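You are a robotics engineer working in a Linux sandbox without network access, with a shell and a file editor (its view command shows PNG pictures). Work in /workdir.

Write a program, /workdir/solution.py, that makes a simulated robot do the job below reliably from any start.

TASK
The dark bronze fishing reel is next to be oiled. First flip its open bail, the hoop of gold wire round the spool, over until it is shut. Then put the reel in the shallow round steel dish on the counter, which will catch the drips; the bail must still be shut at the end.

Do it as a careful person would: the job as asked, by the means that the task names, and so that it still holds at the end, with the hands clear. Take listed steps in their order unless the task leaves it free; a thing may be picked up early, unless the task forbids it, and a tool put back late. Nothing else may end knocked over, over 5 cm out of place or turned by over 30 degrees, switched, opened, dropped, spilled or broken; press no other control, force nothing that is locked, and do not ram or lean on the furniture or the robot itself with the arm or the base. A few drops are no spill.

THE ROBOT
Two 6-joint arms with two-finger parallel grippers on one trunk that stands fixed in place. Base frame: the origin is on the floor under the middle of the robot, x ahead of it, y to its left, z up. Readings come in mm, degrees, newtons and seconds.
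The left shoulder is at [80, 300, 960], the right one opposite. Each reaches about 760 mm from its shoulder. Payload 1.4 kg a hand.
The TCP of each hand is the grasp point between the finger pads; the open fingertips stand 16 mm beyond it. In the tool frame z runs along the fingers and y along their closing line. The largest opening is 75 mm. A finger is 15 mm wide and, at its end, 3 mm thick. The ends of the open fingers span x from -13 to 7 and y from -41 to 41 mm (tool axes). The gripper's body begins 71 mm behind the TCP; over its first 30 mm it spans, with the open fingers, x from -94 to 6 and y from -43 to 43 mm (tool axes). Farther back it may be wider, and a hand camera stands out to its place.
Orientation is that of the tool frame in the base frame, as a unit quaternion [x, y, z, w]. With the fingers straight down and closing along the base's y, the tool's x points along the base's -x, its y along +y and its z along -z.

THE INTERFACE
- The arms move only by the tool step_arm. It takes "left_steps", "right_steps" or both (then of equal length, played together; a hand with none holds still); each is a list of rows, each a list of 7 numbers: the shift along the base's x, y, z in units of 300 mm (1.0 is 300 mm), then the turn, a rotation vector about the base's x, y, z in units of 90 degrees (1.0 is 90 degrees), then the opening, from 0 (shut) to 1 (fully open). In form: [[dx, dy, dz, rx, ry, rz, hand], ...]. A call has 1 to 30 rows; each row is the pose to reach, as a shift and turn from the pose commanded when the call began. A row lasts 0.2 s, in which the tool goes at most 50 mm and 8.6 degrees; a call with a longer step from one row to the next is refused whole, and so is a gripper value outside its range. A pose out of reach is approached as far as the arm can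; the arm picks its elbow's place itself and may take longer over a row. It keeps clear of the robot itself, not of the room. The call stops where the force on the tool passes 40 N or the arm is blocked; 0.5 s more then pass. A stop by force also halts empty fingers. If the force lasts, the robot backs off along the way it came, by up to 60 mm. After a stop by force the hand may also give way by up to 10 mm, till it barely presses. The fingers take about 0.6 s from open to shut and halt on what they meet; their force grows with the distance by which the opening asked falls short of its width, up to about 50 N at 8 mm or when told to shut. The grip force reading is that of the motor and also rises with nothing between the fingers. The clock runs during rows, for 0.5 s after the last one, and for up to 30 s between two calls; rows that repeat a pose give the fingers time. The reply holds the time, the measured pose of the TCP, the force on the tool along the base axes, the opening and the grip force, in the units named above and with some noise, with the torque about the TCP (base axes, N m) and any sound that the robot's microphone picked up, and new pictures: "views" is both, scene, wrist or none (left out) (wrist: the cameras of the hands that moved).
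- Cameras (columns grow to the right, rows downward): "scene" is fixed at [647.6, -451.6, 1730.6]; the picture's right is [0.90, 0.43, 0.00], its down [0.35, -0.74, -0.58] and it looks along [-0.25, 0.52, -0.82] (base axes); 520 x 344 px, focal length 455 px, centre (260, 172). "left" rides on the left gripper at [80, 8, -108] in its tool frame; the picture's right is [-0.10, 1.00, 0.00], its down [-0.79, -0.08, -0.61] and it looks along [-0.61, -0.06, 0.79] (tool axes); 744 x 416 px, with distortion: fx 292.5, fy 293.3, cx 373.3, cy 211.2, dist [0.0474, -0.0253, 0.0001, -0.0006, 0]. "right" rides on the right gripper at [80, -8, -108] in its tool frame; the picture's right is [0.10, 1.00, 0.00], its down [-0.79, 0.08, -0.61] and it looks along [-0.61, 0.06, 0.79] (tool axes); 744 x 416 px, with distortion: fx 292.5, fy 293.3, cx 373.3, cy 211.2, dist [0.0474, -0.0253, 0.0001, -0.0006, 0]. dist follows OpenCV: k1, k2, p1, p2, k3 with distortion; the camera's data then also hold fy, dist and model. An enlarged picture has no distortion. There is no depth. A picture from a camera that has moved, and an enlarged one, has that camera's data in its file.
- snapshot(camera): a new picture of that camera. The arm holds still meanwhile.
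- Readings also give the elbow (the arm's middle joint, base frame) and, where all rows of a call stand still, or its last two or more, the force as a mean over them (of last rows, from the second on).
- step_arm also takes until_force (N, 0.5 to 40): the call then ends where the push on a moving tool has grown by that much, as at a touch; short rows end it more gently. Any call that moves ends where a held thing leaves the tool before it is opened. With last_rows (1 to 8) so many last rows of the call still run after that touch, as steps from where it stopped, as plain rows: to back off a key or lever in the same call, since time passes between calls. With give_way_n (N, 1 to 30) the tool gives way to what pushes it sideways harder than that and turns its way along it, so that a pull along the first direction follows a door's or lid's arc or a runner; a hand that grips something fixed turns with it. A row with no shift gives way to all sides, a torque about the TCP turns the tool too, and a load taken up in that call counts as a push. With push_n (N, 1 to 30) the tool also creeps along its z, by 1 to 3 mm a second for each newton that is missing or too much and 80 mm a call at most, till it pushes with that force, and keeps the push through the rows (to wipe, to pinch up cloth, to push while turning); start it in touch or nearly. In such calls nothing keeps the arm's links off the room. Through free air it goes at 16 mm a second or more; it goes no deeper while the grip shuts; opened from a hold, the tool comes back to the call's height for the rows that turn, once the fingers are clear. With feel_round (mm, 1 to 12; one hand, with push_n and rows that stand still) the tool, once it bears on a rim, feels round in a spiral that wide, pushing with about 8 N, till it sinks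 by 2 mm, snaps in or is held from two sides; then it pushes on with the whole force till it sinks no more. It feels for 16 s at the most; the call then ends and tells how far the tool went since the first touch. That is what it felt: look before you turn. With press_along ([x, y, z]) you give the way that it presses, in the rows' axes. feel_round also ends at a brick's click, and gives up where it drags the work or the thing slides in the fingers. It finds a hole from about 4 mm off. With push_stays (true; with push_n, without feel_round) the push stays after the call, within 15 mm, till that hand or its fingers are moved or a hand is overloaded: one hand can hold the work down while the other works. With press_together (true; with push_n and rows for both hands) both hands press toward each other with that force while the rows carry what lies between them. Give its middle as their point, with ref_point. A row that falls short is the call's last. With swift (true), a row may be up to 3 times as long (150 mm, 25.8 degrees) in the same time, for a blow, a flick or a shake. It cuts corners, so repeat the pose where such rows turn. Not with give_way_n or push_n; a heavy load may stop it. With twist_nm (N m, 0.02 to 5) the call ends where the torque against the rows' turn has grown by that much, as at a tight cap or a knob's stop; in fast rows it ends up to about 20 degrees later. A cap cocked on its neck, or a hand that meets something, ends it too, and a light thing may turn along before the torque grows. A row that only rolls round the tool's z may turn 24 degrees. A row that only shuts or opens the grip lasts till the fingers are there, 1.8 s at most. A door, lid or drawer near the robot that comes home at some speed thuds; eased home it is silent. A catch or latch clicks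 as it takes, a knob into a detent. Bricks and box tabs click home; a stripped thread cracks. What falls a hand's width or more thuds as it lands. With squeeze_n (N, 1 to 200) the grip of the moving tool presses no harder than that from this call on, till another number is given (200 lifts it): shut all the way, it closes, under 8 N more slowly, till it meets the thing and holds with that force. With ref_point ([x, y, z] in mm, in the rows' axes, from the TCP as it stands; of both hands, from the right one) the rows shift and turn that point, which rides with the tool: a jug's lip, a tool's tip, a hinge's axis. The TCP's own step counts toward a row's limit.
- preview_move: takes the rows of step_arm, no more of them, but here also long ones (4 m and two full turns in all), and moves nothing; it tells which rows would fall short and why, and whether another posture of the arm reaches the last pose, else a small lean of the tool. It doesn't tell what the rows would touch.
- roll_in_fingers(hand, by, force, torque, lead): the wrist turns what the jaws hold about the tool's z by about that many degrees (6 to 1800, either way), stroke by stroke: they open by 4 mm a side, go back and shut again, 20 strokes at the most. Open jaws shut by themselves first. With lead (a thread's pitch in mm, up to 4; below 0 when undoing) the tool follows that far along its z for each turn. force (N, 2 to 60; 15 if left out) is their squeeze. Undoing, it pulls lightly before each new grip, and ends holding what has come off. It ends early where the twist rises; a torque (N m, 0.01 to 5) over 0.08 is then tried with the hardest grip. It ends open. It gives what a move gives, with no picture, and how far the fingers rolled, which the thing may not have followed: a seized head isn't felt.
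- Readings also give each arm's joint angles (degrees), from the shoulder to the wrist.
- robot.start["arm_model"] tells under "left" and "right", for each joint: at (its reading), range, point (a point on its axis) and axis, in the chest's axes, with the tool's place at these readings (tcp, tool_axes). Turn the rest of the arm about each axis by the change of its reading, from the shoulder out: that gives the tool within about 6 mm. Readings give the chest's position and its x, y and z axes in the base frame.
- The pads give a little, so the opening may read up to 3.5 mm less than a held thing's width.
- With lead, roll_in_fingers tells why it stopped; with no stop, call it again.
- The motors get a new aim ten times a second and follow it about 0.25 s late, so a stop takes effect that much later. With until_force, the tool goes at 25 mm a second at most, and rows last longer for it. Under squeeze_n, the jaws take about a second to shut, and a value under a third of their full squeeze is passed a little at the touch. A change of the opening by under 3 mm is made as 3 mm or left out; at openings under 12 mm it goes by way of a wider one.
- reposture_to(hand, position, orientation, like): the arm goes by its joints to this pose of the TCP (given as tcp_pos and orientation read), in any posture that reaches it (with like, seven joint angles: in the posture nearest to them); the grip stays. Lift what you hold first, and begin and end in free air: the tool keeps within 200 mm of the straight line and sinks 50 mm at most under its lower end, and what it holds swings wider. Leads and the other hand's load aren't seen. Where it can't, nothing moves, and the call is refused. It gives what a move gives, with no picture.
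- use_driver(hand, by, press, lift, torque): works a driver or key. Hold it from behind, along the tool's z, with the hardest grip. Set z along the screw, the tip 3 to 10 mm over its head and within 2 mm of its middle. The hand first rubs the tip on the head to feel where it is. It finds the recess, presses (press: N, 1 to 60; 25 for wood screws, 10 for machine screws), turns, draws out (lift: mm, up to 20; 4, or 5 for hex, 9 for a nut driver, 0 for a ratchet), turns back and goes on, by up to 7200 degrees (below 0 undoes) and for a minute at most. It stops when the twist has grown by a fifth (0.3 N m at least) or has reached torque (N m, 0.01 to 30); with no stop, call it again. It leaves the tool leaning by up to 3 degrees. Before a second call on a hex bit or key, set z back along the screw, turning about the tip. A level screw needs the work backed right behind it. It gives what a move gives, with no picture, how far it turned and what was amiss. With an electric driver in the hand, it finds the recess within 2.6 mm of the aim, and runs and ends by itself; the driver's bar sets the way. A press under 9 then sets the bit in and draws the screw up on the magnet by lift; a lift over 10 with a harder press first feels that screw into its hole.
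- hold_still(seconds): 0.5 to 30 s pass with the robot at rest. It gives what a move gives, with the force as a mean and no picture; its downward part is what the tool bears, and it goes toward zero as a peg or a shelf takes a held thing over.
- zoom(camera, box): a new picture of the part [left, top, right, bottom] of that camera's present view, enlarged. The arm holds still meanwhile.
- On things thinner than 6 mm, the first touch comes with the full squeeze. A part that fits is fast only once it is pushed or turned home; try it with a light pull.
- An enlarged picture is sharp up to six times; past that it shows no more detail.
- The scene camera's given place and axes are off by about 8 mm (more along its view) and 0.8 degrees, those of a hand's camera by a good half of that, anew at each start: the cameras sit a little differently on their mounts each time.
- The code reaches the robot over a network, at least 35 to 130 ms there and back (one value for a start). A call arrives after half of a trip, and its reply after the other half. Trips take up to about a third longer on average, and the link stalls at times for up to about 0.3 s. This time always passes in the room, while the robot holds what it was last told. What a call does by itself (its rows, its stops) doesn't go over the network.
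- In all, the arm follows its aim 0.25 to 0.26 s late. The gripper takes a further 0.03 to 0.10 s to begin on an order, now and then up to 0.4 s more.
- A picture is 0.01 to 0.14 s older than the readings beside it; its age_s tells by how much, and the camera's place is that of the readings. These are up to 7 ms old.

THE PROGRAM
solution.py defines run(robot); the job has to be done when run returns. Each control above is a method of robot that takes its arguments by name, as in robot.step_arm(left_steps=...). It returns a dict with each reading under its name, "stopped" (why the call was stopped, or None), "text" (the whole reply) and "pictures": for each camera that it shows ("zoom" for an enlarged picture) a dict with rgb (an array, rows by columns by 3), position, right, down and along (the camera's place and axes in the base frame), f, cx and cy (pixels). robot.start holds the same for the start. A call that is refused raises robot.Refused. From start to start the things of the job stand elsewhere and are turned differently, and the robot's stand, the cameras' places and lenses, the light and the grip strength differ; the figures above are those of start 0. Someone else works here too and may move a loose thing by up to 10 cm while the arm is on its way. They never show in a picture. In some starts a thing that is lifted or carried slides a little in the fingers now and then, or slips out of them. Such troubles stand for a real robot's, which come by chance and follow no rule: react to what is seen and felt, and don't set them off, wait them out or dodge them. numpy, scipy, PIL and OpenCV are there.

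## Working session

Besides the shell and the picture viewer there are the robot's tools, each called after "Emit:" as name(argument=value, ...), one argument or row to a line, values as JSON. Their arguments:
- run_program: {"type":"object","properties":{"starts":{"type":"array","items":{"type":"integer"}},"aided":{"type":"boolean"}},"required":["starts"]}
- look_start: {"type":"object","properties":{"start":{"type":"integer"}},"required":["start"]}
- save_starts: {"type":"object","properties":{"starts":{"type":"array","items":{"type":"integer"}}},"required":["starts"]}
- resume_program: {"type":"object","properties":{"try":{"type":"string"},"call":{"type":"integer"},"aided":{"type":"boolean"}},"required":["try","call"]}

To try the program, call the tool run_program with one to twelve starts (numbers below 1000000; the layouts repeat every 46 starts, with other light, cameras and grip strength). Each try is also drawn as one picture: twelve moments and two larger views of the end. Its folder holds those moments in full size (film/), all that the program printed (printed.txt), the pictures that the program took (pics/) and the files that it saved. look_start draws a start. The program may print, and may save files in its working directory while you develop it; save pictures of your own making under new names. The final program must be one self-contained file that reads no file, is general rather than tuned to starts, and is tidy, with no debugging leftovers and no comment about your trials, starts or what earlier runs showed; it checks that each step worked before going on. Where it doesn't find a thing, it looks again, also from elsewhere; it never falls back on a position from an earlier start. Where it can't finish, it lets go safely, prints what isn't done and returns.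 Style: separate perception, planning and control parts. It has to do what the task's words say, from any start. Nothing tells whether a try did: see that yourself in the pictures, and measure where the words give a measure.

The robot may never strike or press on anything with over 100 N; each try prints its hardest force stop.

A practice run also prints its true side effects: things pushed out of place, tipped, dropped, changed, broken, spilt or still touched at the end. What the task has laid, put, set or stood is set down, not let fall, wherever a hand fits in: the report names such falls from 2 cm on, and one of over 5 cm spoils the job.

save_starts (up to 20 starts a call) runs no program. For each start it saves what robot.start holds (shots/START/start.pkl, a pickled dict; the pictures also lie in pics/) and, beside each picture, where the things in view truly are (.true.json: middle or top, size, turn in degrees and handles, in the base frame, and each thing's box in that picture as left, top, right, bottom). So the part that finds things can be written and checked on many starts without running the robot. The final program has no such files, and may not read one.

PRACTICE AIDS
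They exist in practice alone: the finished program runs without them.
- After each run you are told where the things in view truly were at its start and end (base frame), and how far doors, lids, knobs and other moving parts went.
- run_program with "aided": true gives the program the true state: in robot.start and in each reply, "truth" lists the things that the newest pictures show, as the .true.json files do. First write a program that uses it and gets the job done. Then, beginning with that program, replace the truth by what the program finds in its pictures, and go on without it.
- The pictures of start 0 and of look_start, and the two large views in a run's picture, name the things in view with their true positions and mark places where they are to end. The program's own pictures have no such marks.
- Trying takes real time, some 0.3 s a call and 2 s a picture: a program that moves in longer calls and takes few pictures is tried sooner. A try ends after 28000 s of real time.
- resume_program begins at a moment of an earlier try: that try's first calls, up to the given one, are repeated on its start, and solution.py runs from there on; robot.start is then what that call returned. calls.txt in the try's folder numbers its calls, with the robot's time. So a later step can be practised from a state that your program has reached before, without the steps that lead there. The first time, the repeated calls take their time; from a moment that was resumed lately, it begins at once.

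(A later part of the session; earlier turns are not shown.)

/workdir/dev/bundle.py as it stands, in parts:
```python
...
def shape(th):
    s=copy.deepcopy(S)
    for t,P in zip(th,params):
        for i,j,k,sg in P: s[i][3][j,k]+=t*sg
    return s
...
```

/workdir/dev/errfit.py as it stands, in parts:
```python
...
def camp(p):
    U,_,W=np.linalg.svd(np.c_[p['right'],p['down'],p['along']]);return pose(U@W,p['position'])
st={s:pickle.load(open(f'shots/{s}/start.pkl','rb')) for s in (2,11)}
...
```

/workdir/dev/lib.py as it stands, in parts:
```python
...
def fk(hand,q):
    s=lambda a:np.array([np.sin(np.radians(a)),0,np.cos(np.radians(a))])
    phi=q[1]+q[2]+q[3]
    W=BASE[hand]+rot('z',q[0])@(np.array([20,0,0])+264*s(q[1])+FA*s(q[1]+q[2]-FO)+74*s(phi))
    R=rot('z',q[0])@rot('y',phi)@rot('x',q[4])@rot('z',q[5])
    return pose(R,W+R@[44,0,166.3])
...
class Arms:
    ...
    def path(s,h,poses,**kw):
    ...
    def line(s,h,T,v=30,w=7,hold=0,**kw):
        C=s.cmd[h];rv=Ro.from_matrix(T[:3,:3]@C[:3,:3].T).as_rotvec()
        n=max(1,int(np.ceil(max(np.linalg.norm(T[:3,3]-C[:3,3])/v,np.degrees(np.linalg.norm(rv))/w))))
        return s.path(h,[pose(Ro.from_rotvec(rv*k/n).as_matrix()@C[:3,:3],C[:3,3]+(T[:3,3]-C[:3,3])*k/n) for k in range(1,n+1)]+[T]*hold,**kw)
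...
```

View /workdir/viz/a.png

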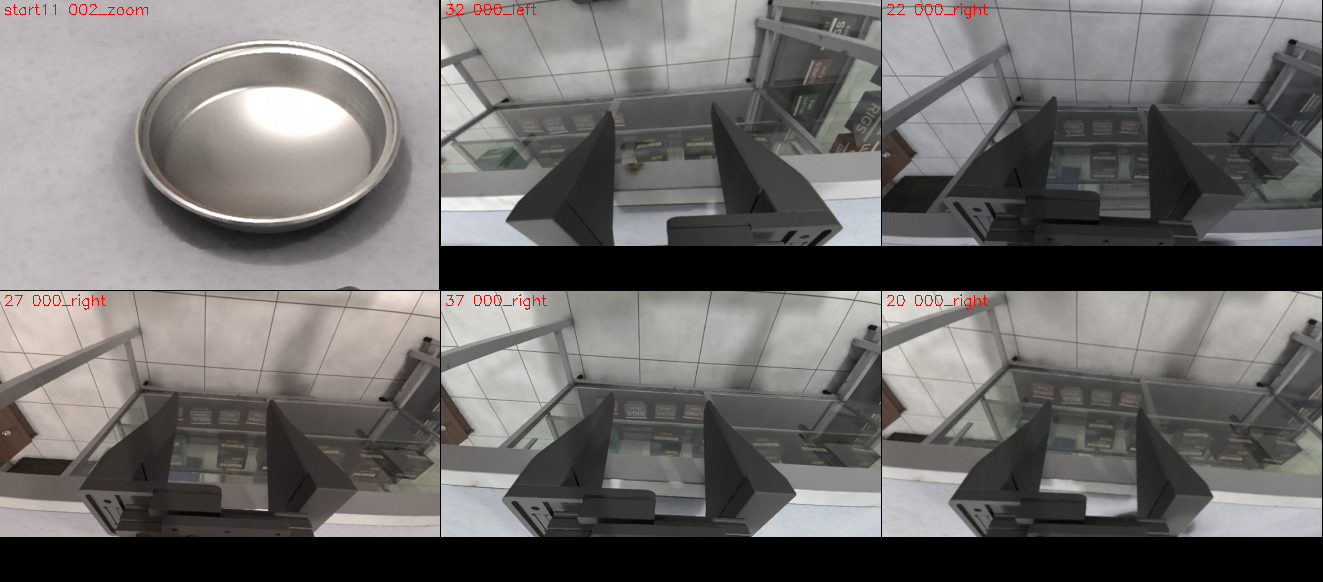

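```bash
cd /workdir; cat > src/s1_geometry.py <<'E'
"""Flip the bail of the bronze fishing reel shut, then set the reel in the steel dish.

Units are millimetres and degrees. Poses are 4x4 matrices, stacked along leading axes
where many are handled at once. The file has five parts: geometry, the shapes of the
things, perception, planning, and control with the job itself at the end.
"""
import functools
import itertools
from collections import namedtuple

import cv2
import numpy as np
from scipy import fft, ndimage
from scipy.spatial import ConvexHull, cKDTree
from scipy.spatial.transform import Rotation

# ======================================================================================
# Geometry and kinematics
# ======================================================================================


def norm(v):
    return np.linalg.norm(v, axis=-1)


def unit(v):
    v = np.asarray(v, float)
    return v / (norm(v)[..., None] + 1e-12)


def shift(offset):
    offset = np.asarray(offset, float)
    T = np.tile(np.eye(4), offset.shape[:-1] + (1, 1))
    T[..., :3, 3] = offset
    return T


def turn(axis, degrees):
    i = 'xyz'.index(axis)
    j, k = (i + 1) % 3, (i + 2) % 3
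    angle = np.radians(degrees)
    T = np.tile(np.eye(4), np.shape(angle) + (1, 1))
    T[..., j, j] = T[..., k, k] = np.cos(angle)
    T[..., k, j], T[..., j, k] = np.sin(angle), -np.sin(angle)
    return T


def pose(rotation, position):
    T = shift(position)
    T[..., :3, :3] = rotation
    return T


def inverse(T):
    back = np.swapaxes(T[..., :3, :3], -1, -2)
    return pose(back, -(back @ T[..., :3, 3:])[..., 0])


def apply(T, points):
    """The points (a list, or a single one) as seen from outside the frames T."""
    points = np.asarray(points, float)
    moved = np.atleast_2d(points) @ np.swapaxes(T[..., :3, :3], -1, -2) + T[..., None, :3, 3]
    return moved if points.ndim > 1 else moved[..., 0, :]


def aim(along, x_hint=(1, 0, 0)):
    """The turn whose z axis is `along` and whose x axis is nearest to the hint."""
    z = unit(along)
    y = unit(np.cross(z, x_hint))
    return pose(np.stack([np.cross(y, z), y, z], -1), np.zeros_like(z))


def to_pose(step):
    """A rotation vector and a shift, six numbers in all, as a pose."""
    return pose(Rotation.from_rotvec(step[:3], degrees=True).as_matrix(), step[3:])


def to_step(T):
    return np.r_[Rotation.from_matrix(T[:3, :3]).as_rotvec(degrees=True), T[:3, 3]]


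def difference(start, end):
    """The turn (about the frame's own origin) and shift from one pose to another, in outer axes."""
    return to_step(pose(end[:3, :3] @ start[:3, :3].T, end[:3, 3] - start[:3, 3]))


def displaced(T, step):
    return pose(to_pose(step)[:3, :3] @ T[:3, :3], T[:3, 3] + step[3:])


def between(start, end, stride, swing):
    """Poses up to `end` on the straight way, at most `stride` mm and `swing` degrees apart."""
    step = difference(start, end)
    count = max(1, int(np.ceil(max(norm(step[3:]) / stride, norm(step[:3]) / swing))))
    return np.array([displaced(start, step * k / count) for k in range(1, count + 1)])


def raised(T, height):
    return shift([0, 0, height]) @ T


def backed(T, distance):
    return T @ shift([0, 0, -distance])


def heading(v):
    return np.degrees(np.arctan2(v[..., 1], v[..., 0]))


def angle_between(a, b):
    return np.degrees(np.arccos(np.clip((unit(a) * unit(b)).sum(-1), -1, 1)))


SIDE = {'left': 1, 'right': -1}
HANDS = tuple(SIDE)
ARM_ROOT = {hand: np.array([60., 300 * side, 960]) for hand, side in SIDE.items()}
SHOULDER_OFFSET, UPPER_ARM, WRIST_LINK = 20., 264., 74.
FOREARM = np.array([-60., 0, 245])
WRIST_TO_TCP = np.array([44., 0, 166.3])
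JOINT_MIN = np.array([-148., -88, 2, -88, -88, -118])
JOINT_MAX = np.array([148., 118, 175, 88, 88, 118])
FULL_OPENING = 75.
CAMERA_MOUNT = {
    hand: shift([80, 7.85 * side, -107.8])
    @ aim([-.6092, -.0595 * side, .7908], [-.0977 * side, .9952, 0])
    for hand, side in SIDE.items()}


def link_frames(hand, joints):
    """Frames at the shoulder, the elbow, the forearm's end, the wrist and the TCP."""
    q = np.moveaxis(np.asarray(joints, float), -1, 0)
    shoulder = shift(ARM_ROOT[hand]) @ turn('z', q[0]) @ shift([SHOULDER_OFFSET, 0, 0])
    elbow = shoulder @ turn('y', q[1]) @ shift([0, 0, UPPER_ARM])
    forearm = elbow @ turn('y', q[2]) @ shift(FOREARM)
    wrist = forearm @ turn('y', q[3]) @ shift([0, 0, WRIST_LINK])
    tcp = wrist @ turn('x', q[4]) @ turn('z', q[5]) @ shift(WRIST_TO_TCP)
    return shoulder, elbow, forearm, wrist, tcp


def tool_pose(hand, joints):
    return link_frames(hand, joints)[-1]


def joint_angles(hand, T):
    """Inverse kinematics. Beyond reach the elbow's angle comes out below its range."""
    wrist = T[..., :3, 3] - T[..., :3, :3] @ WRIST_TO_TCP - ARM_ROOT[hand]
    yaw = heading(wrist)
    M = turn('z', -yaw) @ T
    pitch = np.arctan2(M[..., 0, 2], M[..., 2, 2]) % (2 * np.pi)
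    out = norm(wrist[..., :2]) - SHOULDER_OFFSET - WRIST_LINK * np.sin(pitch)
    up = wrist[..., 2] - WRIST_LINK * np.cos(pitch)
    forearm = norm(FOREARM)
    cosine = (out ** 2 + up ** 2 - UPPER_ARM ** 2 - forearm ** 2) / (2 * UPPER_ARM * forearm)
    bend = np.where(cosine < 1, np.arccos(np.clip(cosine, -1, 1)), -.3)
    lift = np.arctan2(out, up) - np.arctan2(forearm * np.sin(bend), UPPER_ARM + forearm * np.cos(bend))
    elbow = bend + np.arctan2(-FOREARM[0], FOREARM[2])
    swing = np.arcsin(np.clip(-M[..., 1, 2], -1, 1))
    roll = np.arctan2(M[..., 1, 0], M[..., 1, 1])
    return np.degrees(np.stack([np.radians(yaw), lift, elbow, pitch - lift - elbow, swing, roll], -1))
E
cat > src/s2_shapes.py <<'E'


# ======================================================================================
# Shapes of the things
# ======================================================================================

COUNTER = 900.

# Look of each material: log brightness, red over green, green over blue, against the counter.
BACKGROUND, BLACK, BRONZE, STEEL, RED, GOLD, CHROME, DIAL, PAN, PAN_WALL = range(10)
TONES = np.array([[0, 0, 0], [-1.3, .08, .08], [-.9, .18, .32], [-.5, .1, .1], [-.9, .8, .25],
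                  [-.4, .7, 1.6], [-.15, .05, .1], [-.8, .15, .22], [-.15, .05, .1], [-.4, .07, .14]],
                 np.float32)

# A part is a tube through sections (x, y, z, half width, half height, material that follows)
# that lie square to `axis` ('t': to the tube itself); `power` 2 is elliptic, more is boxier.
Part = namedtuple('Part', 'name axis power sides sections')

# The reel's frame: origin at the rotor, z along the spool, x along the stem, the crank at -y.
# The bail's parts are given from its hinge, with the hoop standing along z.
REEL = [
    Part('body', 'z', 3, 16, [
        (.7, 0, -68.5, 4.9, 2, BLACK), (1.1, 0, -66.1, 10.4, 7.7, BLACK),
        (2.9, 0, -62.4, 14.2, 11.1, BLACK), (3.8, 0, -51.9, 20, 13.4, BLACK),
        (3.5, 0, -40.2, 23.6, 13.5, BLACK), (4, 0, -28.1, 22.5, 14, BLACK),
        (2.6, 0, -15.2, 18.2, 13.7, BLACK)]),
    Part('body', 'y', 2, 16, [
        (5.6, 13, -36.6, 11.5, 11.5, BLACK), (5.6, 18.8, -36.6, 9, 9, BLACK),
        (5.6, 19, -36.6, 7.6, 7.6, CHROME), (5.6, 24, -36.6, 6.5, 6.5, CHROME)]),
    Part('stem', 'x', 2.4, 16, [
        (25.5, 0, -32.8, 6.7, 12.3, BRONZE), (36, 0, -26.4, 5.5, 7.3, BRONZE),
        (50.2, 0, -22.4, 4.4, 5.4, BRONZE), (67.2, 0, -19.4, 4.3, 5.4, BRONZE),
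        (84, 0, -17.8, 5.9, 8.5, BRONZE), (93.5, 0, -18, 7, 13.6, BRONZE)]),
    Part('foot', 'z', 3, 16, [
        (95.8, 0, -53.2, .6, 4.4, BRONZE), (95.3, 0, -44.7, 1.2, 7.3, BRONZE),
        (95, 0, -17.5, 2.4, 8.2, BRONZE), (95.4, 0, 10, 1.2, 7.1, BRONZE),
        (95.7, 0, 17.3, .6, 4, BRONZE)]),
    Part('switch', 'x', 2, 8, [(-28.4, 3.2, -22.6, 2.8, 2.8, BLACK), (-18.8, 0, -22.1, 3, 3, BLACK)]),
    Part('crank', 'y', 2, 16, [
        (5.6, -37.3, -36.6, 4.8, 4.8, CHROME), (5.6, -20.2, -36.6, 7.5, 7.5, BLACK),
        (5.6, -18.6, -36.6, 9.5, 9.5, BLACK), (5.6, -13, -36.6, 11, 11, BLACK)]),
    Part('crank', 'z', 2.4, 16, [
        (6, -36.2, -39.1, 3.6, 3, BRONZE), (4.5, -41.3, -29, 3.8, 3.8, BRONZE),
        (1, -51, -10.3, 4.3, 3.5, BRONZE), (-2.5, -60.4, 11.8, 4.3, 3.4, BRONZE),
        (-3.9, -60, 20.7, 3.5, 1.5, BRONZE)]),
    Part('crank', 'y', 2, 16, [
        (-3.4, -103.8, 17.3, 4, 4, BLACK), (-3.4, -100.7, 17.3, 8.9, 8.9, BLACK),
        (-3.4, -92.5, 17.3, 9.7, 9.7, BLACK), (-3.4, -80, 17.3, 8.3, 8.3, BLACK),
        (-3.4, -72.3, 17.3, 6.6, 6.6, CHROME), (-3.4, -70, 17.3, 4.3, 4.3, CHROME),
        (-3.4, -61, 17.3, 4.6, 4.6, CHROME)]),
    Part('rotor', 'z', 2, 16, [
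        (0, 0, -15, 20, 20, BRONZE), (0, 0, -11, 20, 20, BRONZE), (0, 0, -7.9, 25.9, 25.9, BRONZE),
        (0, 0, -3.2, 26.9, 26.9, BRONZE), (0, 0, 4.6, 19.7, 19.7, BRONZE)]),
    *[Part('rotor', 'z', 3, 16, [
        (24.6 * s, 0, -7, 7, 9.2, BRONZE), (30.6 * s, 0, -3, 5.2, 10.7, BRONZE),
        (35.9 * s, 0, 4.6, 3.1, 8.6, BRONZE), (35.7 * s, 0, 26.7, 2.7, 8.6, BRONZE),
        (35.7 * s, 0, 36.4, 2.2, 3.6, BRONZE)]) for s in (1, -1)],
    Part('spool', 'z', 2, 32, [
        (0, 0, z, r, r, material) for z, r, material in [
            (5, 28, STEEL), (6.6, 28, RED), (22.1, 28, STEEL), (28.8, 28, STEEL), (33.8, 19, STEEL),
            (45, 19, STEEL), (46.9, 28.3, RED), (48.6, 28.4, STEEL), (50.8, 28.8, STEEL),
            (53.7, 22.2, STEEL), (53.9, 20.2, DIAL), (57.2, 15, DIAL), (59, 5, DIAL)]]),
    Part('spool', 'y', 2, 8, [
        (0, -17, 58.5, 1.5, 1.7, CHROME), (0, -10.7, 61.4, 2.8, 3.4, CHROME),
        (0, 0, 62.6, 3.2, 3.9, CHROME), (0, 10.7, 61.4, 2.8, 3.4, CHROME),
        (0, 17, 58.5, 1.5, 1.7, CHROME)]),
    Part('bail', 'x', 2, 12, [(40.8, 0, 0, 5, 5, CHROME), (43.8, 0, 0, 5, 5, CHROME)]),
    Part('bail', 'x', 2, 12, [(-43.9, 0, 0, 7, 7, CHROME), (-40.7, 0, 0, 7, 7, CHROME)]),
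    Part('bail', 'z', 2, 12, [(-43, 0, 0, 1.5, 5, CHROME), (-50, 0, 23.6, 1.7, 4.5, CHROME)]),
    Part('bail', 'x', 2, 12, [
        (-55.1, 0, 24.4, 3.1, 3.1, CHROME), (-51.8, 0, 24.4, 5.5, 5.5, CHROME),
        (-46.1, 0, 24.4, 5.8, 5.8, CHROME), (-39, 0, 24.4, 5.4, 5.4, CHROME)]),
    Part('wire', 't', 2, 8, [(43.7, 0, 3, 2.2, 2.2, CHROME)] + [
        (x, 0, z, 1.1, 1.1, GOLD) for x, z in [
            (44, 11.9), (41.6, 25.4), (35.2, 38.2), (24.7, 48.7), (11.1, 55.1), (-3.2, 57),
            (-18.5, 54.3), (-33.1, 45), (-43.5, 30)]]),
]
REEL_CENTRE = np.array([12., -12, 0])
REEL_RADIUS = 112.
BAIL_SHUT, BAIL_OPEN = 0, 118
# How the reel lies on a flat top: on the rear of its body, the end of its foot and its crank.
RESTING = shift([0, 0, COUNTER + 57]) @ turn('y', 39.55) @ turn('z', 77.24)

DISH_RADIUS, DISH_HEIGHT = 61.2, 23.
DISH = [Part('dish', 'z', 2, 48, [
    (0, 0, z, r, r, material) for z, r, material in [
        (0, 49, PAN_WALL), (19, 55.5, PAN_WALL), (19.8, 60, PAN_WALL), (21.4, DISH_RADIUS, PAN),
        (DISH_HEIGHT, 60, PAN), (22.5, 56, PAN), (21, 54.5, PAN_WALL), (2, 48, PAN), (2, 1, PAN)]])]

# A finger's sections: z, back and front x, and its inner and outer face from half the opening.
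FINGER = np.array([
    [16.8, -7.8, 3.9, .9, 3.2], [13, -11.3, 4.6, .9, 3.6], [0, -21.4, 4.5, .8, 6],
    [-12, -32.1, 5, 1.5, 7.8], [-25, -42.3, 5.4, 1.9, 12.8], [-40, -55, 4.8, 2.8, 20],
    [-55, -74, 8.5, 3.5, 21.7], [-63, -94, 8.6, 4, 21.7]])


def bail_frame(angle):
    return shift([0, 0, 29.7]) @ turn('x', np.subtract(angle, 76.2))


def rings_of(part):
    """The corners of each of a part's sections."""
    sections = np.array(part.sections)
    angle = np.arange(part.sides) * 2 * np.pi / part.sides
    outline = np.stack([np.cos(angle), np.sin(angle)])
    outline *= (abs(outline) ** part.power).sum(0) ** (-1 / part.power) * (1 + 2.5 / part.sides ** 2)
    x, y, z = np.eye(3)
    if part.axis == 't':
        u, v = np.cross(y, unit(np.gradient(sections[:, :3], axis=0))), y
    else:
        u, v = {'x': (y, z), 'y': (-x, z), 'z': (x, y)}[part.axis]
    axes = np.stack([u * sections[:, 3:4], v * sections[:, 4:5]], 1)
    return sections[:, None, :3] + outline.T @ axes


class Mesh:
    """Closed tubes of quads, with points along all edges from which an outline is picked."""

    def __init__(self, tubes, centre, radius):
        self.centre, self.radius = np.array(centre, float), radius
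        self.tubes = [(name, rings.reshape(-1, 3)) for name, rings, _ in tubes]
        corners, faces, edges, materials, names = [], [], [], [], []
        for name, rings, ring_materials in tubes:
            sides = rings.shape[1]
            lids = [np.tile(rings[end].mean(0), (1, sides, 1)) for end in (0, -1)]
            rings = np.concatenate([lids[0], rings, lids[1]])
            here = sum(map(len, corners)) + np.arange(len(rings) * sides).reshape(-1, sides)
            face = sum(map(len, faces)) + np.arange(here.size - sides).reshape(-1, sides)
            beside, face_beside = np.roll(here, -1, 1), np.roll(face, -1, 1)
            corners.append(rings.reshape(-1, 3))
            faces.append(np.stack([here[:-1], beside[:-1], beside[1:], here[1:]], 2).reshape(-1, 4))
            edges.append(np.stack([here[1:-1], beside[1:-1], face[:-1], face[1:]], 2).reshape(-1, 4))
            edges.append(np.stack([beside[1:-2], beside[2:-1], face[1:-1], face_beside[1:-1]], 2).reshape(-1, 4))
            materials.append(np.repeat(ring_materials[:1] + ring_materials, sides))
            names.append(np.full(face.size, name))
        self.corners, self.faces, self.materials, edges, names = map(
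            np.concatenate, (corners, faces, materials, edges, names))
        quads = self.corners[self.faces]
        self.normals = unit(np.cross(quads[:, 2] - quads[:, 0], quads[:, 3] - quads[:, 1]))
        self.middles = quads.mean(1)
        start, span = self.corners[edges[:, 0]], self.corners[edges[:, 1]] - self.corners[edges[:, 0]]
        counts = np.maximum(1, np.round(norm(span) / 2.5)).astype(int)
        share = np.concatenate([np.arange(count) + .5 for count in counts])
        self.pieces = np.repeat(span / counts[:, None], counts, 0)
        self.points = np.repeat(start, counts, 0) + self.pieces * share[:, None]
        self.flanks = np.repeat(edges[:, 2:], counts, 0)
        self.seams = self.materials[self.flanks[:, 0]] != self.materials[self.flanks[:, 1]]
        self.names = names[self.flanks[:, 0]]

    def points_of(self, *names):
        return self.points[np.isin(self.names, names)]


def tube_of(part, frame=np.eye(4)):
    return part.name, apply(frame, rings_of(part)), [section[5] for section in part.sections]


@functools.lru_cache(None)
def reel_mesh(bail):
    tubes = [tube_of(part, bail_frame(bail)) if part.name in ('bail', 'wire') else tube_of(part)
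             for part in REEL]
    return Mesh(tubes, REEL_CENTRE, REEL_RADIUS)


@functools.lru_cache(None)
def dish_mesh():
    return Mesh([tube_of(part) for part in DISH], [0, 0, 12], 75.)


@functools.lru_cache(None)
def finger_mesh(opening):
    tubes = []
    for side in (1, -1):
        rings = [[(x, side * (opening / 2 + y), z)
                  for x, y in ((front, inner), (front, outer), (back, outer), (back, inner))][::-side]
                 for z, back, front, inner, outer in FINGER]
        tubes.append(('finger', np.array(rings), [BLACK] * len(FINGER)))
    return Mesh(tubes, [0, 0, -20], 90.)


def block(xs, ys, zs, radius):
    return [(x, y, z, radius) for x in xs for y in ys for z in zs]


@functools.lru_cache(None)
def hand_balls(opening):
    """Balls (x, y, z, radius) in the tool frame that fill the fingers, gripper and camera."""
    balls = []
    for z in (14.5, 10, 5, 0, -6, -13, -21, -30, -41, -54):
        back, front, inner, outer = (np.interp(-z, -FINGER[:, 0], column) for column in FINGER.T[1:])
        radius = max(2., .55 * (outer - inner))
        count = int(np.ceil((front - back - 2 * radius) / max(5, 1.5 * radius))) + 1
        y = (opening + inner + outer) / 2
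        balls += block(np.linspace(back + radius, front - radius, count), (y, -y), [z], radius)
    width = max(43, opening / 2 + 22) - 18
    balls += block(np.linspace(-76, -10, 4), np.linspace(-width, width, 4), [-83], 22)
    balls += block([-44], [0], (-115, -140, -166), 36)
    balls += block(np.linspace(0, 66, 5), [0], [-118], 15) + block([88], (-8, 8), [-116], 19)
    return np.array(balls)


def arm_balls(hand, joints, opening):
    """Centres and radii of balls that fill an arm from the elbow on, in the base frame."""
    _, elbow, forearm, wrist, tcp = link_frames(hand, joints)
    groups = [(tcp, hand_balls(opening)),
              (wrist, np.array(block((-35, -70), [0], [0], 38) + block([-35], [0], [-40], 42))),
              (elbow, np.array([(*(FOREARM * share), 46) for share in np.linspace(0, 1, 6)]))]
    return (np.concatenate([apply(frame, balls[:, :3]) for frame, balls in groups], -2),
            np.concatenate([balls[:, 3] for _, balls in groups]))
E
cat > src/s3_vision.py <<'E'


# ======================================================================================
# Perception: fitting shapes to pictures
# ======================================================================================

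Fit = namedtuple('Fit', 'pose information quality seen')


class Picture:
    """A picture with its camera's data and the camera's pose as the robot reports it."""

    def __init__(self, camera, data):
        self.camera, self.data, self.rgb = camera, data, data['rgb'].astype(np.float32)
        self.reported = shift(data['position']) @ aim(data['along'], data['right'])
        if camera in HANDS:
            self.joints = joint_angles(camera, self.reported @ inverse(CAMERA_MOUNT[camera]))

    def project(self, points):
        """Pixels of points in the camera's frame, and which of them fall in the picture."""
        data, depth = self.data, np.maximum(points[..., 2], 1e-3)
        x, y = np.clip(points[..., 0] / depth, -1.6, 1.6), np.clip(points[..., 1] / depth, -1.6, 1.6)
        if 'dist' in data:
            k1, k2, p1, p2, k3 = data['dist']
            r = x * x + y * y
            k = 1 + r * (k1 + r * (k2 + r * k3))
            x, y = (x * k + 2 * p1 * x * y + p2 * (r + 2 * x * x),
                    y * k + p1 * (r + 2 * y * y) + 2 * p2 * x * y)
        u, v = x * data['f'] + data['cx'] - .5, y * data.get('fy', data['f']) + data['cy'] - .5
        height, width = self.rgb.shape[:2]
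        inside = (u >= 1) & (v >= 1) & (u <= width - 2) & (v <= height - 2) & (points[..., 2] > 0)
        return np.stack([u, v], -1).astype(np.float32), inside

    def sample(self, points, blur=0.):
        """The colours at a grid of points in the camera's frame, and which of them are seen."""
        pixels, inside = self.project(points)
        rgb = cv2.GaussianBlur(self.rgb, (0, 0), blur) if blur > .5 else self.rgb
        return cv2.remap(rgb, pixels, None, cv2.INTER_LINEAR, borderMode=cv2.BORDER_REPLICATE), inside


def tones_of(rgb, valid):
    """Brightness and colour measured against the picture's pale background, as in TONES."""
    brightness = rgb.mean(2)
    level = np.percentile(brightness[valid], 70) + 1e-3
    pale = valid & (brightness >= .8 * level - 1e-3) & (brightness < max(250, level + 1))
    white = np.median(rgb[pale], 0) + 1e-3
    rgb = rgb / (white / white.mean() * level)
    colour = np.log(rgb + .2)
    return np.dstack([np.log(rgb + .12).mean(2) - .11, -2.5 * np.diff(colour)]).astype(np.float32)


def gradients(image, blur):
    image = cv2.GaussianBlur(image, (0, 0), blur)
    return cv2.Sobel(image, -1, 1, 0, scale=1 / 8), cv2.Sobel(image, -1, 0, 1, scale=1 / 8)


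def edge_channels(tones, faint):
    """Edges by direction, with and without their sign; those below `faint` count less."""
    gx, gy = gradients(tones, .8)
    gain = 1 / np.sqrt((gx * gx + gy * gy).sum(2, keepdims=True) + faint ** 2)
    gx, gy = gx * gain, gy * gain
    return np.dstack([gx, gy, .7 * (gx * gx - gy * gy).sum(2), 1.4 * (gx * gy).sum(2)])


class View:
    """Part of a picture, redrawn as from an ideal camera that looks straight at it.

    Poses go in and out in the frame of the real camera. `hidden` lists clouds of points
    in that frame whose convex hulls cover what is looked for.
    """

    def __init__(self, picture, centre, radius, mm_per_pixel, hidden=()):
        self.frame, self.scale = aim(centre), mm_per_pixel
        self.size = 2 * round(radius / mm_per_pixel)
        self.focal, self.middle = norm(centre) / mm_per_pixel, (self.size - 1) / 2
        grid = (np.arange(self.size) - self.middle) / self.focal
        rays = np.stack([*np.meshgrid(grid, grid), np.ones((self.size, self.size))], -1)
        self.rgb, valid = picture.sample(apply(self.frame, rays), .4 * picture.data['f'] / self.focal)
        mask = valid.astype(np.uint8)
        for cloud in hidden:
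            cloud = apply(inverse(self.frame), cloud)
            cloud = cloud[cloud[:, 2] > 8]
            if len(cloud) > 2:
                cv2.fillConvexPoly(mask, cv2.convexHull(np.round(self.pixels(cloud)).astype(np.int32)), 0)
        self.valid = mask > 0
        self.tones = tones_of(self.rgb, self.valid) if self.valid.any() else self.rgb * 0

    def pixels(self, points):
        return points[..., :2] / np.maximum(points[..., 2:], 5) * self.focal + self.middle

    @functools.cached_property
    def edges(self):
        gx, gy = gradients(self.tones, 1.)
        gain = ndimage.binary_erosion(self.valid, iterations=2) / np.sqrt((gx * gx + gy * gy).sum(2) + .07 ** 2)
        return gx, gy, gain.astype(np.float32)

    def render(self, mesh, X, zoom):
        """The face seen at each pixel (-1 for none) with the mesh at X in this view's own frame."""
        middles = apply(X, mesh.middles)
        facing = ((mesh.normals @ X[:3, :3].T) * middles).sum(1) < 0
        order = np.flatnonzero(facing)
        order = order[np.argsort(-middles[order, 2])]
        corners = (self.pixels(apply(X, mesh.corners)) + .5) * zoom - .5
        quads = np.round(corners * 16).astype(np.int32)[mesh.faces]
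        image = np.full((self.size * zoom,) * 2, -1, np.int32)
        for face in order.tolist():
            cv2.fillConvexPoly(image, quads[face], face, 8, 4)
        return image, facing

    def outline(self, mesh, X):
        """The visible edge points: their indices, normals, lengths and the tone step across them."""
        zoom = max(1, round(self.scale / .5))
        image, facing = self.render(mesh, X, zoom)
        first, second = facing[mesh.flanks].T
        index = np.flatnonzero((first != second) | (first & mesh.seams))
        points = apply(X, mesh.points[index])
        pixels = self.pixels(points)
        along = self.pixels(points + mesh.pieces[index] @ X[:3, :3].T) - pixels
        normals, lengths = unit(np.c_[along[:, 1], -along[:, 0]]), norm(along) * self.scale
        keep = (pixels > 3).all(1) & (pixels < self.size - 4).all(1) & (lengths > .3) & (points[:, 2] > 20)
        depths = apply(X, mesh.corners)[:, 2][mesh.faces]
        planes = mesh.normals @ X[:3, :3].T
        levels = (planes * apply(X, mesh.middles)).sum(1)
        tones = []
        for side in (1.4, -1.4):
            at = np.clip(np.round((pixels + .5) * zoom - .5 + side * normals), 0, len(image) - 1).astype(int)
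            face = image[at[:, 1], at[:, 0]]
            depth = levels[face] / np.minimum((planes[face] * points).sum(1), -1e-6) * points[:, 2]
            depth = np.clip(depth, depths.min(1)[face], depths.max(1)[face])
            keep &= (face < 0) | (depth > points[:, 2] - 2.5) | (face[:, None] == mesh.flanks[index]).any(1)
            tones.append(TONES[np.where(face < 0, BACKGROUND, mesh.materials[face])])
        return index[keep], normals[keep], lengths[keep], (tones[0] - tones[1])[keep]

    def matches(self, mesh, X, reach):
        """For each outline point: its weight, and how well edges match at offsets across it."""
        index, normals, lengths, steps = self.outline(mesh, X)
        offsets = np.arange(-reach, reach + .1, .5)
        if not len(index):
            return index, normals, lengths, offsets, np.zeros((0, len(offsets)))
        pixels = self.pixels(apply(X, mesh.points[index]))
        probes = (pixels[:, None] + normals[:, None] * offsets[:, None]).astype(np.float32)
        gx, gy, gain = (cv2.remap(image, probes, None, cv2.INTER_LINEAR) for image in self.edges)
        across = gx * normals[:, :1, None] + gy * normals[:, 1:, None]
        strength, across = norm(across), across * gain[..., None]
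        sure = np.clip(norm(steps) / .8, 0, 1)
        score = (sure[:, None] * (across * unit(steps)[:, None]).sum(2)
                 + (1 - sure[:, None]) * .7 * (across * across).sum(2))
        peak = np.zeros(score.shape, bool)
        peak[:, 1:-1] = (strength[:, 1:-1] >= strength[:, :-2]) & (strength[:, 1:-1] > strength[:, 2:])
        seen = gain[:, len(offsets) // 2] > 0
        return index, normals, lengths * seen * (.4 + .6 * sure), offsets, np.maximum(score, 0) * peak

    def search(self, mesh, guesses):
        """Slide the mesh over the view in each guessed pose; gives (score, pose), best first."""
        channels = edge_channels(self.tones, .06) * ndimage.binary_erosion(self.valid)[..., None]
        spectrum, found = fft.rfft2(channels, axes=(0, 1)), []
        for guess in guesses:
            X = inverse(self.frame) @ guess
            faces, _ = self.render(mesh, X, 2)
            drawn = TONES[np.where(faces < 0, BACKGROUND, mesh.materials[faces])]
            template = edge_channels(cv2.resize(drawn, self.valid.shape, interpolation=cv2.INTER_AREA), .12)
            product = (spectrum * fft.rfft2(template, axes=(0, 1)).conj()).sum(2)
            scores = fft.fftshift(fft.irfft2(product, s=self.valid.shape)) / (norm(template.ravel()) + 1e-6)
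            row, column = np.array(np.unravel_index(scores.argmax(), scores.shape)) - self.size // 2
            found.append((scores.max(), self.frame @ aim([column, row, self.focal]) @ X))
        return sorted(found, key=lambda entry: -entry[0])

    def refine(self, mesh, start, spreads, expected, firmness):
        """Pull the outline onto the edges, weighed against the expected pose.

        `spreads` are the shrinking distances (pixels) within which edges are believed.
        `firmness`, like the result's information, is an inverse covariance in the mesh's frame.
        """
        X, expected = inverse(self.frame) @ start, inverse(self.frame) @ expected
        for spread in spreads:
            index, normals, weights, offsets, scores = self.matches(mesh, X, np.ceil(2.5 * spread) + 1)
            points = apply(X, mesh.points[index])
            pull = np.c_[normals, -(normals * points[:, :2]).sum(1) / points[:, 2]] * self.focal / points[:, 2:]
            pull = pull @ X[:3, :3]
            jacobian = np.c_[np.radians(np.cross(mesh.points[index], pull)), pull]
            wanted, step = to_step(inverse(X) @ expected), np.zeros(6)
            for _ in range(5):
                misses = offsets - (jacobian @ step)[:, None]
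                odds = scores ** 3 * np.exp(-.5 * (misses / spread) ** 2)
                weight = weights * odds.sum(1) / (odds.sum(1) + .08) / spread ** 2 / 20
                miss = (odds * misses).sum(1) / (odds.sum(1) + 1e-9)
                information = jacobian.T @ (jacobian * weight[:, None])
                step += np.linalg.solve(information + firmness,
                                        jacobian.T @ (weight * miss) + firmness @ (wanted - step))
            X = X @ to_pose(step)
        return Fit(self.frame @ X, information, *self.quality(mesh, self.frame @ X))

    def quality(self, mesh, X, names=None, slack=.9):
        """The share of the outline (of the named parts) that lies on edges, and its seen length."""
        reach = np.ceil(1.7 * slack / self.scale) + 1
        index, _, weights, offsets, scores = self.matches(mesh, inverse(self.frame) @ X, reach)
        if names:
            weights = weights * np.isin(mesh.names[index], names)
        hits = (scores * np.exp(-.5 * (offsets * self.scale / slack) ** 2)).max(1)
        return (hits * weights).sum() / (weights.sum() + 1e-9), weights.sum()
E
cat > dev/dv.py <<'E'
import sys,glob,pickle,json,time,os
_src=''.join(open(f).read() for f in sorted(glob.glob('/workdir/src/s*.py')))
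exec(compile(_src,'src','exec'))
exec(open('/workdir/dev/dbg.py').read())
E
cat > dev/dbg.py <<'E'

import pickle,time
np.set_printoptions(precision=1,suppress=True,linewidth=200)
def true_reel(truth):
    T={x['name'].replace('bronze reel','').strip():x for x in truth or []}
    if 'rotor' not in T: return None
    Z=-unit(T['rotor']['axis']);o=np.array(T['rotor']['pivot'])
    if 'crank' in T: Y=-np.array(T['crank']['axis']);X=np.cross(Y,Z)
    elif 'grip' in T: Y=np.array(T['grip']['axis']);X=np.cross(Y,Z)
    elif '' in T:
        X=unit(np.array(T['']['centre'])-o);X=unit(X-Z*(X@Z));X=Rotation.from_rotvec(-Z*np.arctan2(3.5,39.3)).apply(X);Y=np.cross(Z,X)
    else: return None
    U,_,V=np.linalg.svd(np.c_[X,Y,Z]);return pose(U@V,o)
def true_dish(truth):
    D=[x['centre'] for x in truth or [] if 'dish' in x['name']]
    return np.array([D[0][0],D[0][1],D[0][2]-11.]) if D else None
def true_parts(truth): return {x['name'].replace('bronze reel ','')[:2]:x['now'] for x in truth or [] if 'now' in x}
def layout(s):
    import glob,json
    t=[]
    for f in glob.glob(f'/workdir/shots/{s}/pics/*.true.json'):
        d=json.load(open(f));t+=d if isinstance(d,list) else d['things']
    return true_reel(t),true_dish(t)
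def overlay(v,m,X,txt='',size=300):
    X=inverse(v.frame)@X;i,n,L,_=v.outline(m,X);P=apply(X,m.points[i]);D=m.pieces[i]@X[:3,:3].T/4;k=size/v.size
    o=(255*(v.rgb[:,:,::-1]/max(v.rgb.max(),1))**.7).astype(np.uint8);o[~v.valid]//=2;o=np.ascontiguousarray(cv2.resize(o,(size,size),interpolation=cv2.INTER_AREA))
    f=lambda P:np.round(((v.pixels(P)+.5)*k-.5)*16).astype(int)
    for a,b in zip(f(P-D),f(P+D)): cv2.line(o,tuple(a),tuple(b),(0,255,0),1,cv2.LINE_AA,4)
    cv2.putText(o,txt,(3,14),0,.45,(0,0,255),1,cv2.LINE_AA)
    return o
def sheet(ims,nc,name='/workdir/viz/a.png'):
    ims=list(ims)
    while len(ims)%nc: ims.append(ims[0]*0)
    cv2.imwrite(name,np.vstack([np.hstack(ims[i:i+nc]) for i in range(0,len(ims),nc)]))
E
cat > dev/t1.py <<'E'
exec(open('/workdir/dev/dv.py').read())
sys.path.insert(0,'dev');import lib
q=np.array([20,30,70,30,-40,77.]);print(np.abs(tool_pose('left',q)-lib.fk('left',q)).max(),joint_angles('left',tool_pose('left',q)),len(hand_balls(30)))
# global search on the scene pictures
def sweep(pic,mesh,attitudes,pitch):
    C=inverse(pic.reported);out=[]
    for x in np.arange(380,860,pitch):
        for y in np.arange(-450,451,pitch):
            Ps=shift([x,y,0])@attitudes;c=apply(Ps[0],[0,0,0]);cc=apply(C,c)
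            if not pic.project(apply(C,c+np.array([[0,0,0],[60,0,0],[-60,0,0],[0,60,0],[0,-60,0]])))[1].any(): continue
            v=View(pic,cc,mesh.radius+pitch*.55,2.4)
            for s,X in v.search(mesh,C@Ps)[:1]:
                p=(pic.reported@X)[:3,3];o=pic.reported[:3,3];p=o+(p-o)*(c[2]-o[2])/(p[2]-o[2]);out.append((s,p,heading((pic.reported@X)[:3,2])))
    out.sort(key=lambda o:-o[0]);keep=[]
    for o in out:
        if all(norm(o[1]-k[1])>40 for k in keep):keep.append(o)
    return keep
for s in range(int(sys.argv[1]),46,2):
    d=pickle.load(open(f'shots/{s}/start.pkl','rb'));pic=Picture('scene',d['pictures']['scene']);Q,D=layout(s);t0=time.time()
    a=sweep(pic,reel_mesh(118),turn('z',np.arange(0,360,15))@RESTING,150);b=sweep(pic,dish_mesh(),shift([[0,0,900.]]),150)
    print(s,'reel %.1f %.1f'%(a[0][0],a[1][0]),(a[0][1]-Q[:3,3])[:2].astype(int),int((a[0][2]-heading(Q[:3,2])+180)%360-180),'dish %.1f %.1f'%(b[0][0],b[1][0]),(b[0][1]-D)[:2].astype(int),round(time.time()-t0))
E
export OMP_NUM_THREADS=1; (python3 dev/t1.py 0 > /tmp/a0 & python3 dev/t1.py 1 > /tmp/a1; wait); paste /tmp/a0 /tmp/a1
```

```text
5.684341886080802e-14 [ 20.  30.  70.  30. -40.  77.] 134	5.684341886080802e-14 [ 20.  30.  70.  30. -40.  77.] 134
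0 reel 25.0 8.6 [-15  -1] -5 dish 19.7 11.7 [-13  -6] 7	1 reel 30.1 9.4 [3 8] 2 dish 15.1 10.4 [3 2] 11
2 reel 31.6 8.9 [-8  0] -2 dish 16.4 9.5 [-9  5] 6	3 reel 23.4 9.2 [ -5 -15] 10 dish 21.1 9.2 [  6 -16] 8
4 reel 17.0 10.1 [ 2 -3] 0 dish 16.5 12.5 [-3 -2] 13	5 reel 17.6 9.2 [-20 -10] 6 dish 17.1 10.2 [-24  -7] 10
6 reel 22.1 9.6 [  6 -14] -6 dish 16.4 12.1 [ 6 -6] 13	7 reel 25.2 9.0 [  9 -10] -3 dish 21.0 9.6 [ 6 -2] 12
8 reel 29.3 8.4 [ 9 15] 0 dish 18.9 12.1 [ 9 14] 13	9 reel 17.4 9.4 [-6 -8] -9 dish 16.7 8.8 [5 0] 11
10 reel 24.7 7.9 [2 0] -6 dish 20.9 9.9 [ 4 -4] 12	11 reel 18.5 9.3 [-22   2] -8 dish 17.3 9.5 [-18   9] 9
12 reel 15.8 8.4 [11 -1] 4 dish 16.9 9.0 [10  0] 10	13 reel 22.7 9.3 [-39   8] 0 dish 14.7 10.8 [-40   7] 13
14 reel 18.9 11.8 [ 1 24] 1 dish 17.6 13.0 [ 3 21] 11	15 reel 26.3 9.2 [ 0 -3] 4 dish 19.1 9.6 [3 1] 10
16 reel 17.9 8.5 [5 1] 1 dish 16.2 9.6 [5 4] 11	17 reel 25.6 8.4 [  2 -10] -4 dish 18.1 10.4 [ 9 -6] 10
18 reel 19.6 9.8 [2 1] -1 dish 16.0 8.6 [ 3 -5] 7	19 reel 26.0 8.7 [-10   3] 4 dish 17.3 11.3 [-10   8] 10
20 reel 38.2 9.8 [-20 -14] 0 dish 17.8 12.2 [-25 -14] 11	21 reel 24.1 8.3 [  0 -14] -4 dish 15.9 9.0 [  1 -21] 11
22 reel 33.0 8.6 [-14  -6] -3 dish 18.6 10.2 [-17  -7] 12	23 reel 17.0 8.2 [7 7] 0 dish 15.8 7.5 [23 11] 12
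24 reel 23.9 11.4 [-20  12] 3 dish 18.8 11.1 [-13   3] 12	25 reel 21.2 9.6 [-1 -9] 14 dish 16.9 10.1 [ 0 -2] 12
26 reel 16.3 8.7 [ 8 -1] 0 dish 19.6 9.6 [ 5 -9] 9	27 reel 25.7 12.6 [16 12] -6 dish 15.9 9.8 [16 22] 13
28 reel 25.3 9.4 [6 0] -2 dish 18.4 11.4 [5 5] 9	29 reel 26.5 11.1 [ 1 10] -5 dish 19.5 9.6 [-4  8] 7
30 reel 31.3 9.6 [ 9 -9] 1 dish 19.9 14.8 [10 -9] 6	31 reel 22.6 8.9 [ 13 -15] 11 dish 17.2 9.9 [  7 -13] 6
32 reel 20.4 7.5 [  6 -10] 4 dish 15.0 10.7 [ 5 -6] 6	33 reel 26.7 8.9 [-5  2] 0 dish 15.9 10.3 [0 0] 6
34 reel 26.3 11.2 [ 11 -17] 3 dish 16.8 9.4 [  9 -14] 11	35 reel 22.0 8.9 [  7 -17] -1 dish 15.5 8.6 [  4 -13] 9
36 reel 33.0 9.5 [-8 -7] 0 dish 20.1 9.9 [-12  -2] 12	37 reel 25.5 9.8 [-2 -8] 3 dish 16.6 12.5 [ -2 -11] 11
38 reel 23.1 8.2 [ -2 -15] 2 dish 19.8 14.8 [  0 -14] 10	39 reel 25.8 8.2 [ 24 -11] -5 dish 20.5 9.4 [32 -9] 9
40 reel 24.7 8.7 [ 15 -21] 1 dish 16.2 8.9 [ 14 -23] 12	41 reel 24.8 8.1 [11  6] -4 dish 16.1 9.4 [20  6] 8
42 reel 27.6 10.0 [-19  13] -1 dish 19.1 8.8 [-4 16] 11	43 reel 29.1 8.5 [8 8] 0 dish 20.5 9.5 [12  9] 7
44 reel 18.5 8.6 [15  0] -9 dish 17.8 11.4 [  7 -12] 11	45 reel 22.9 9.8 [9 3] -5 dish 17.8 11.0 [6 9] 13
```

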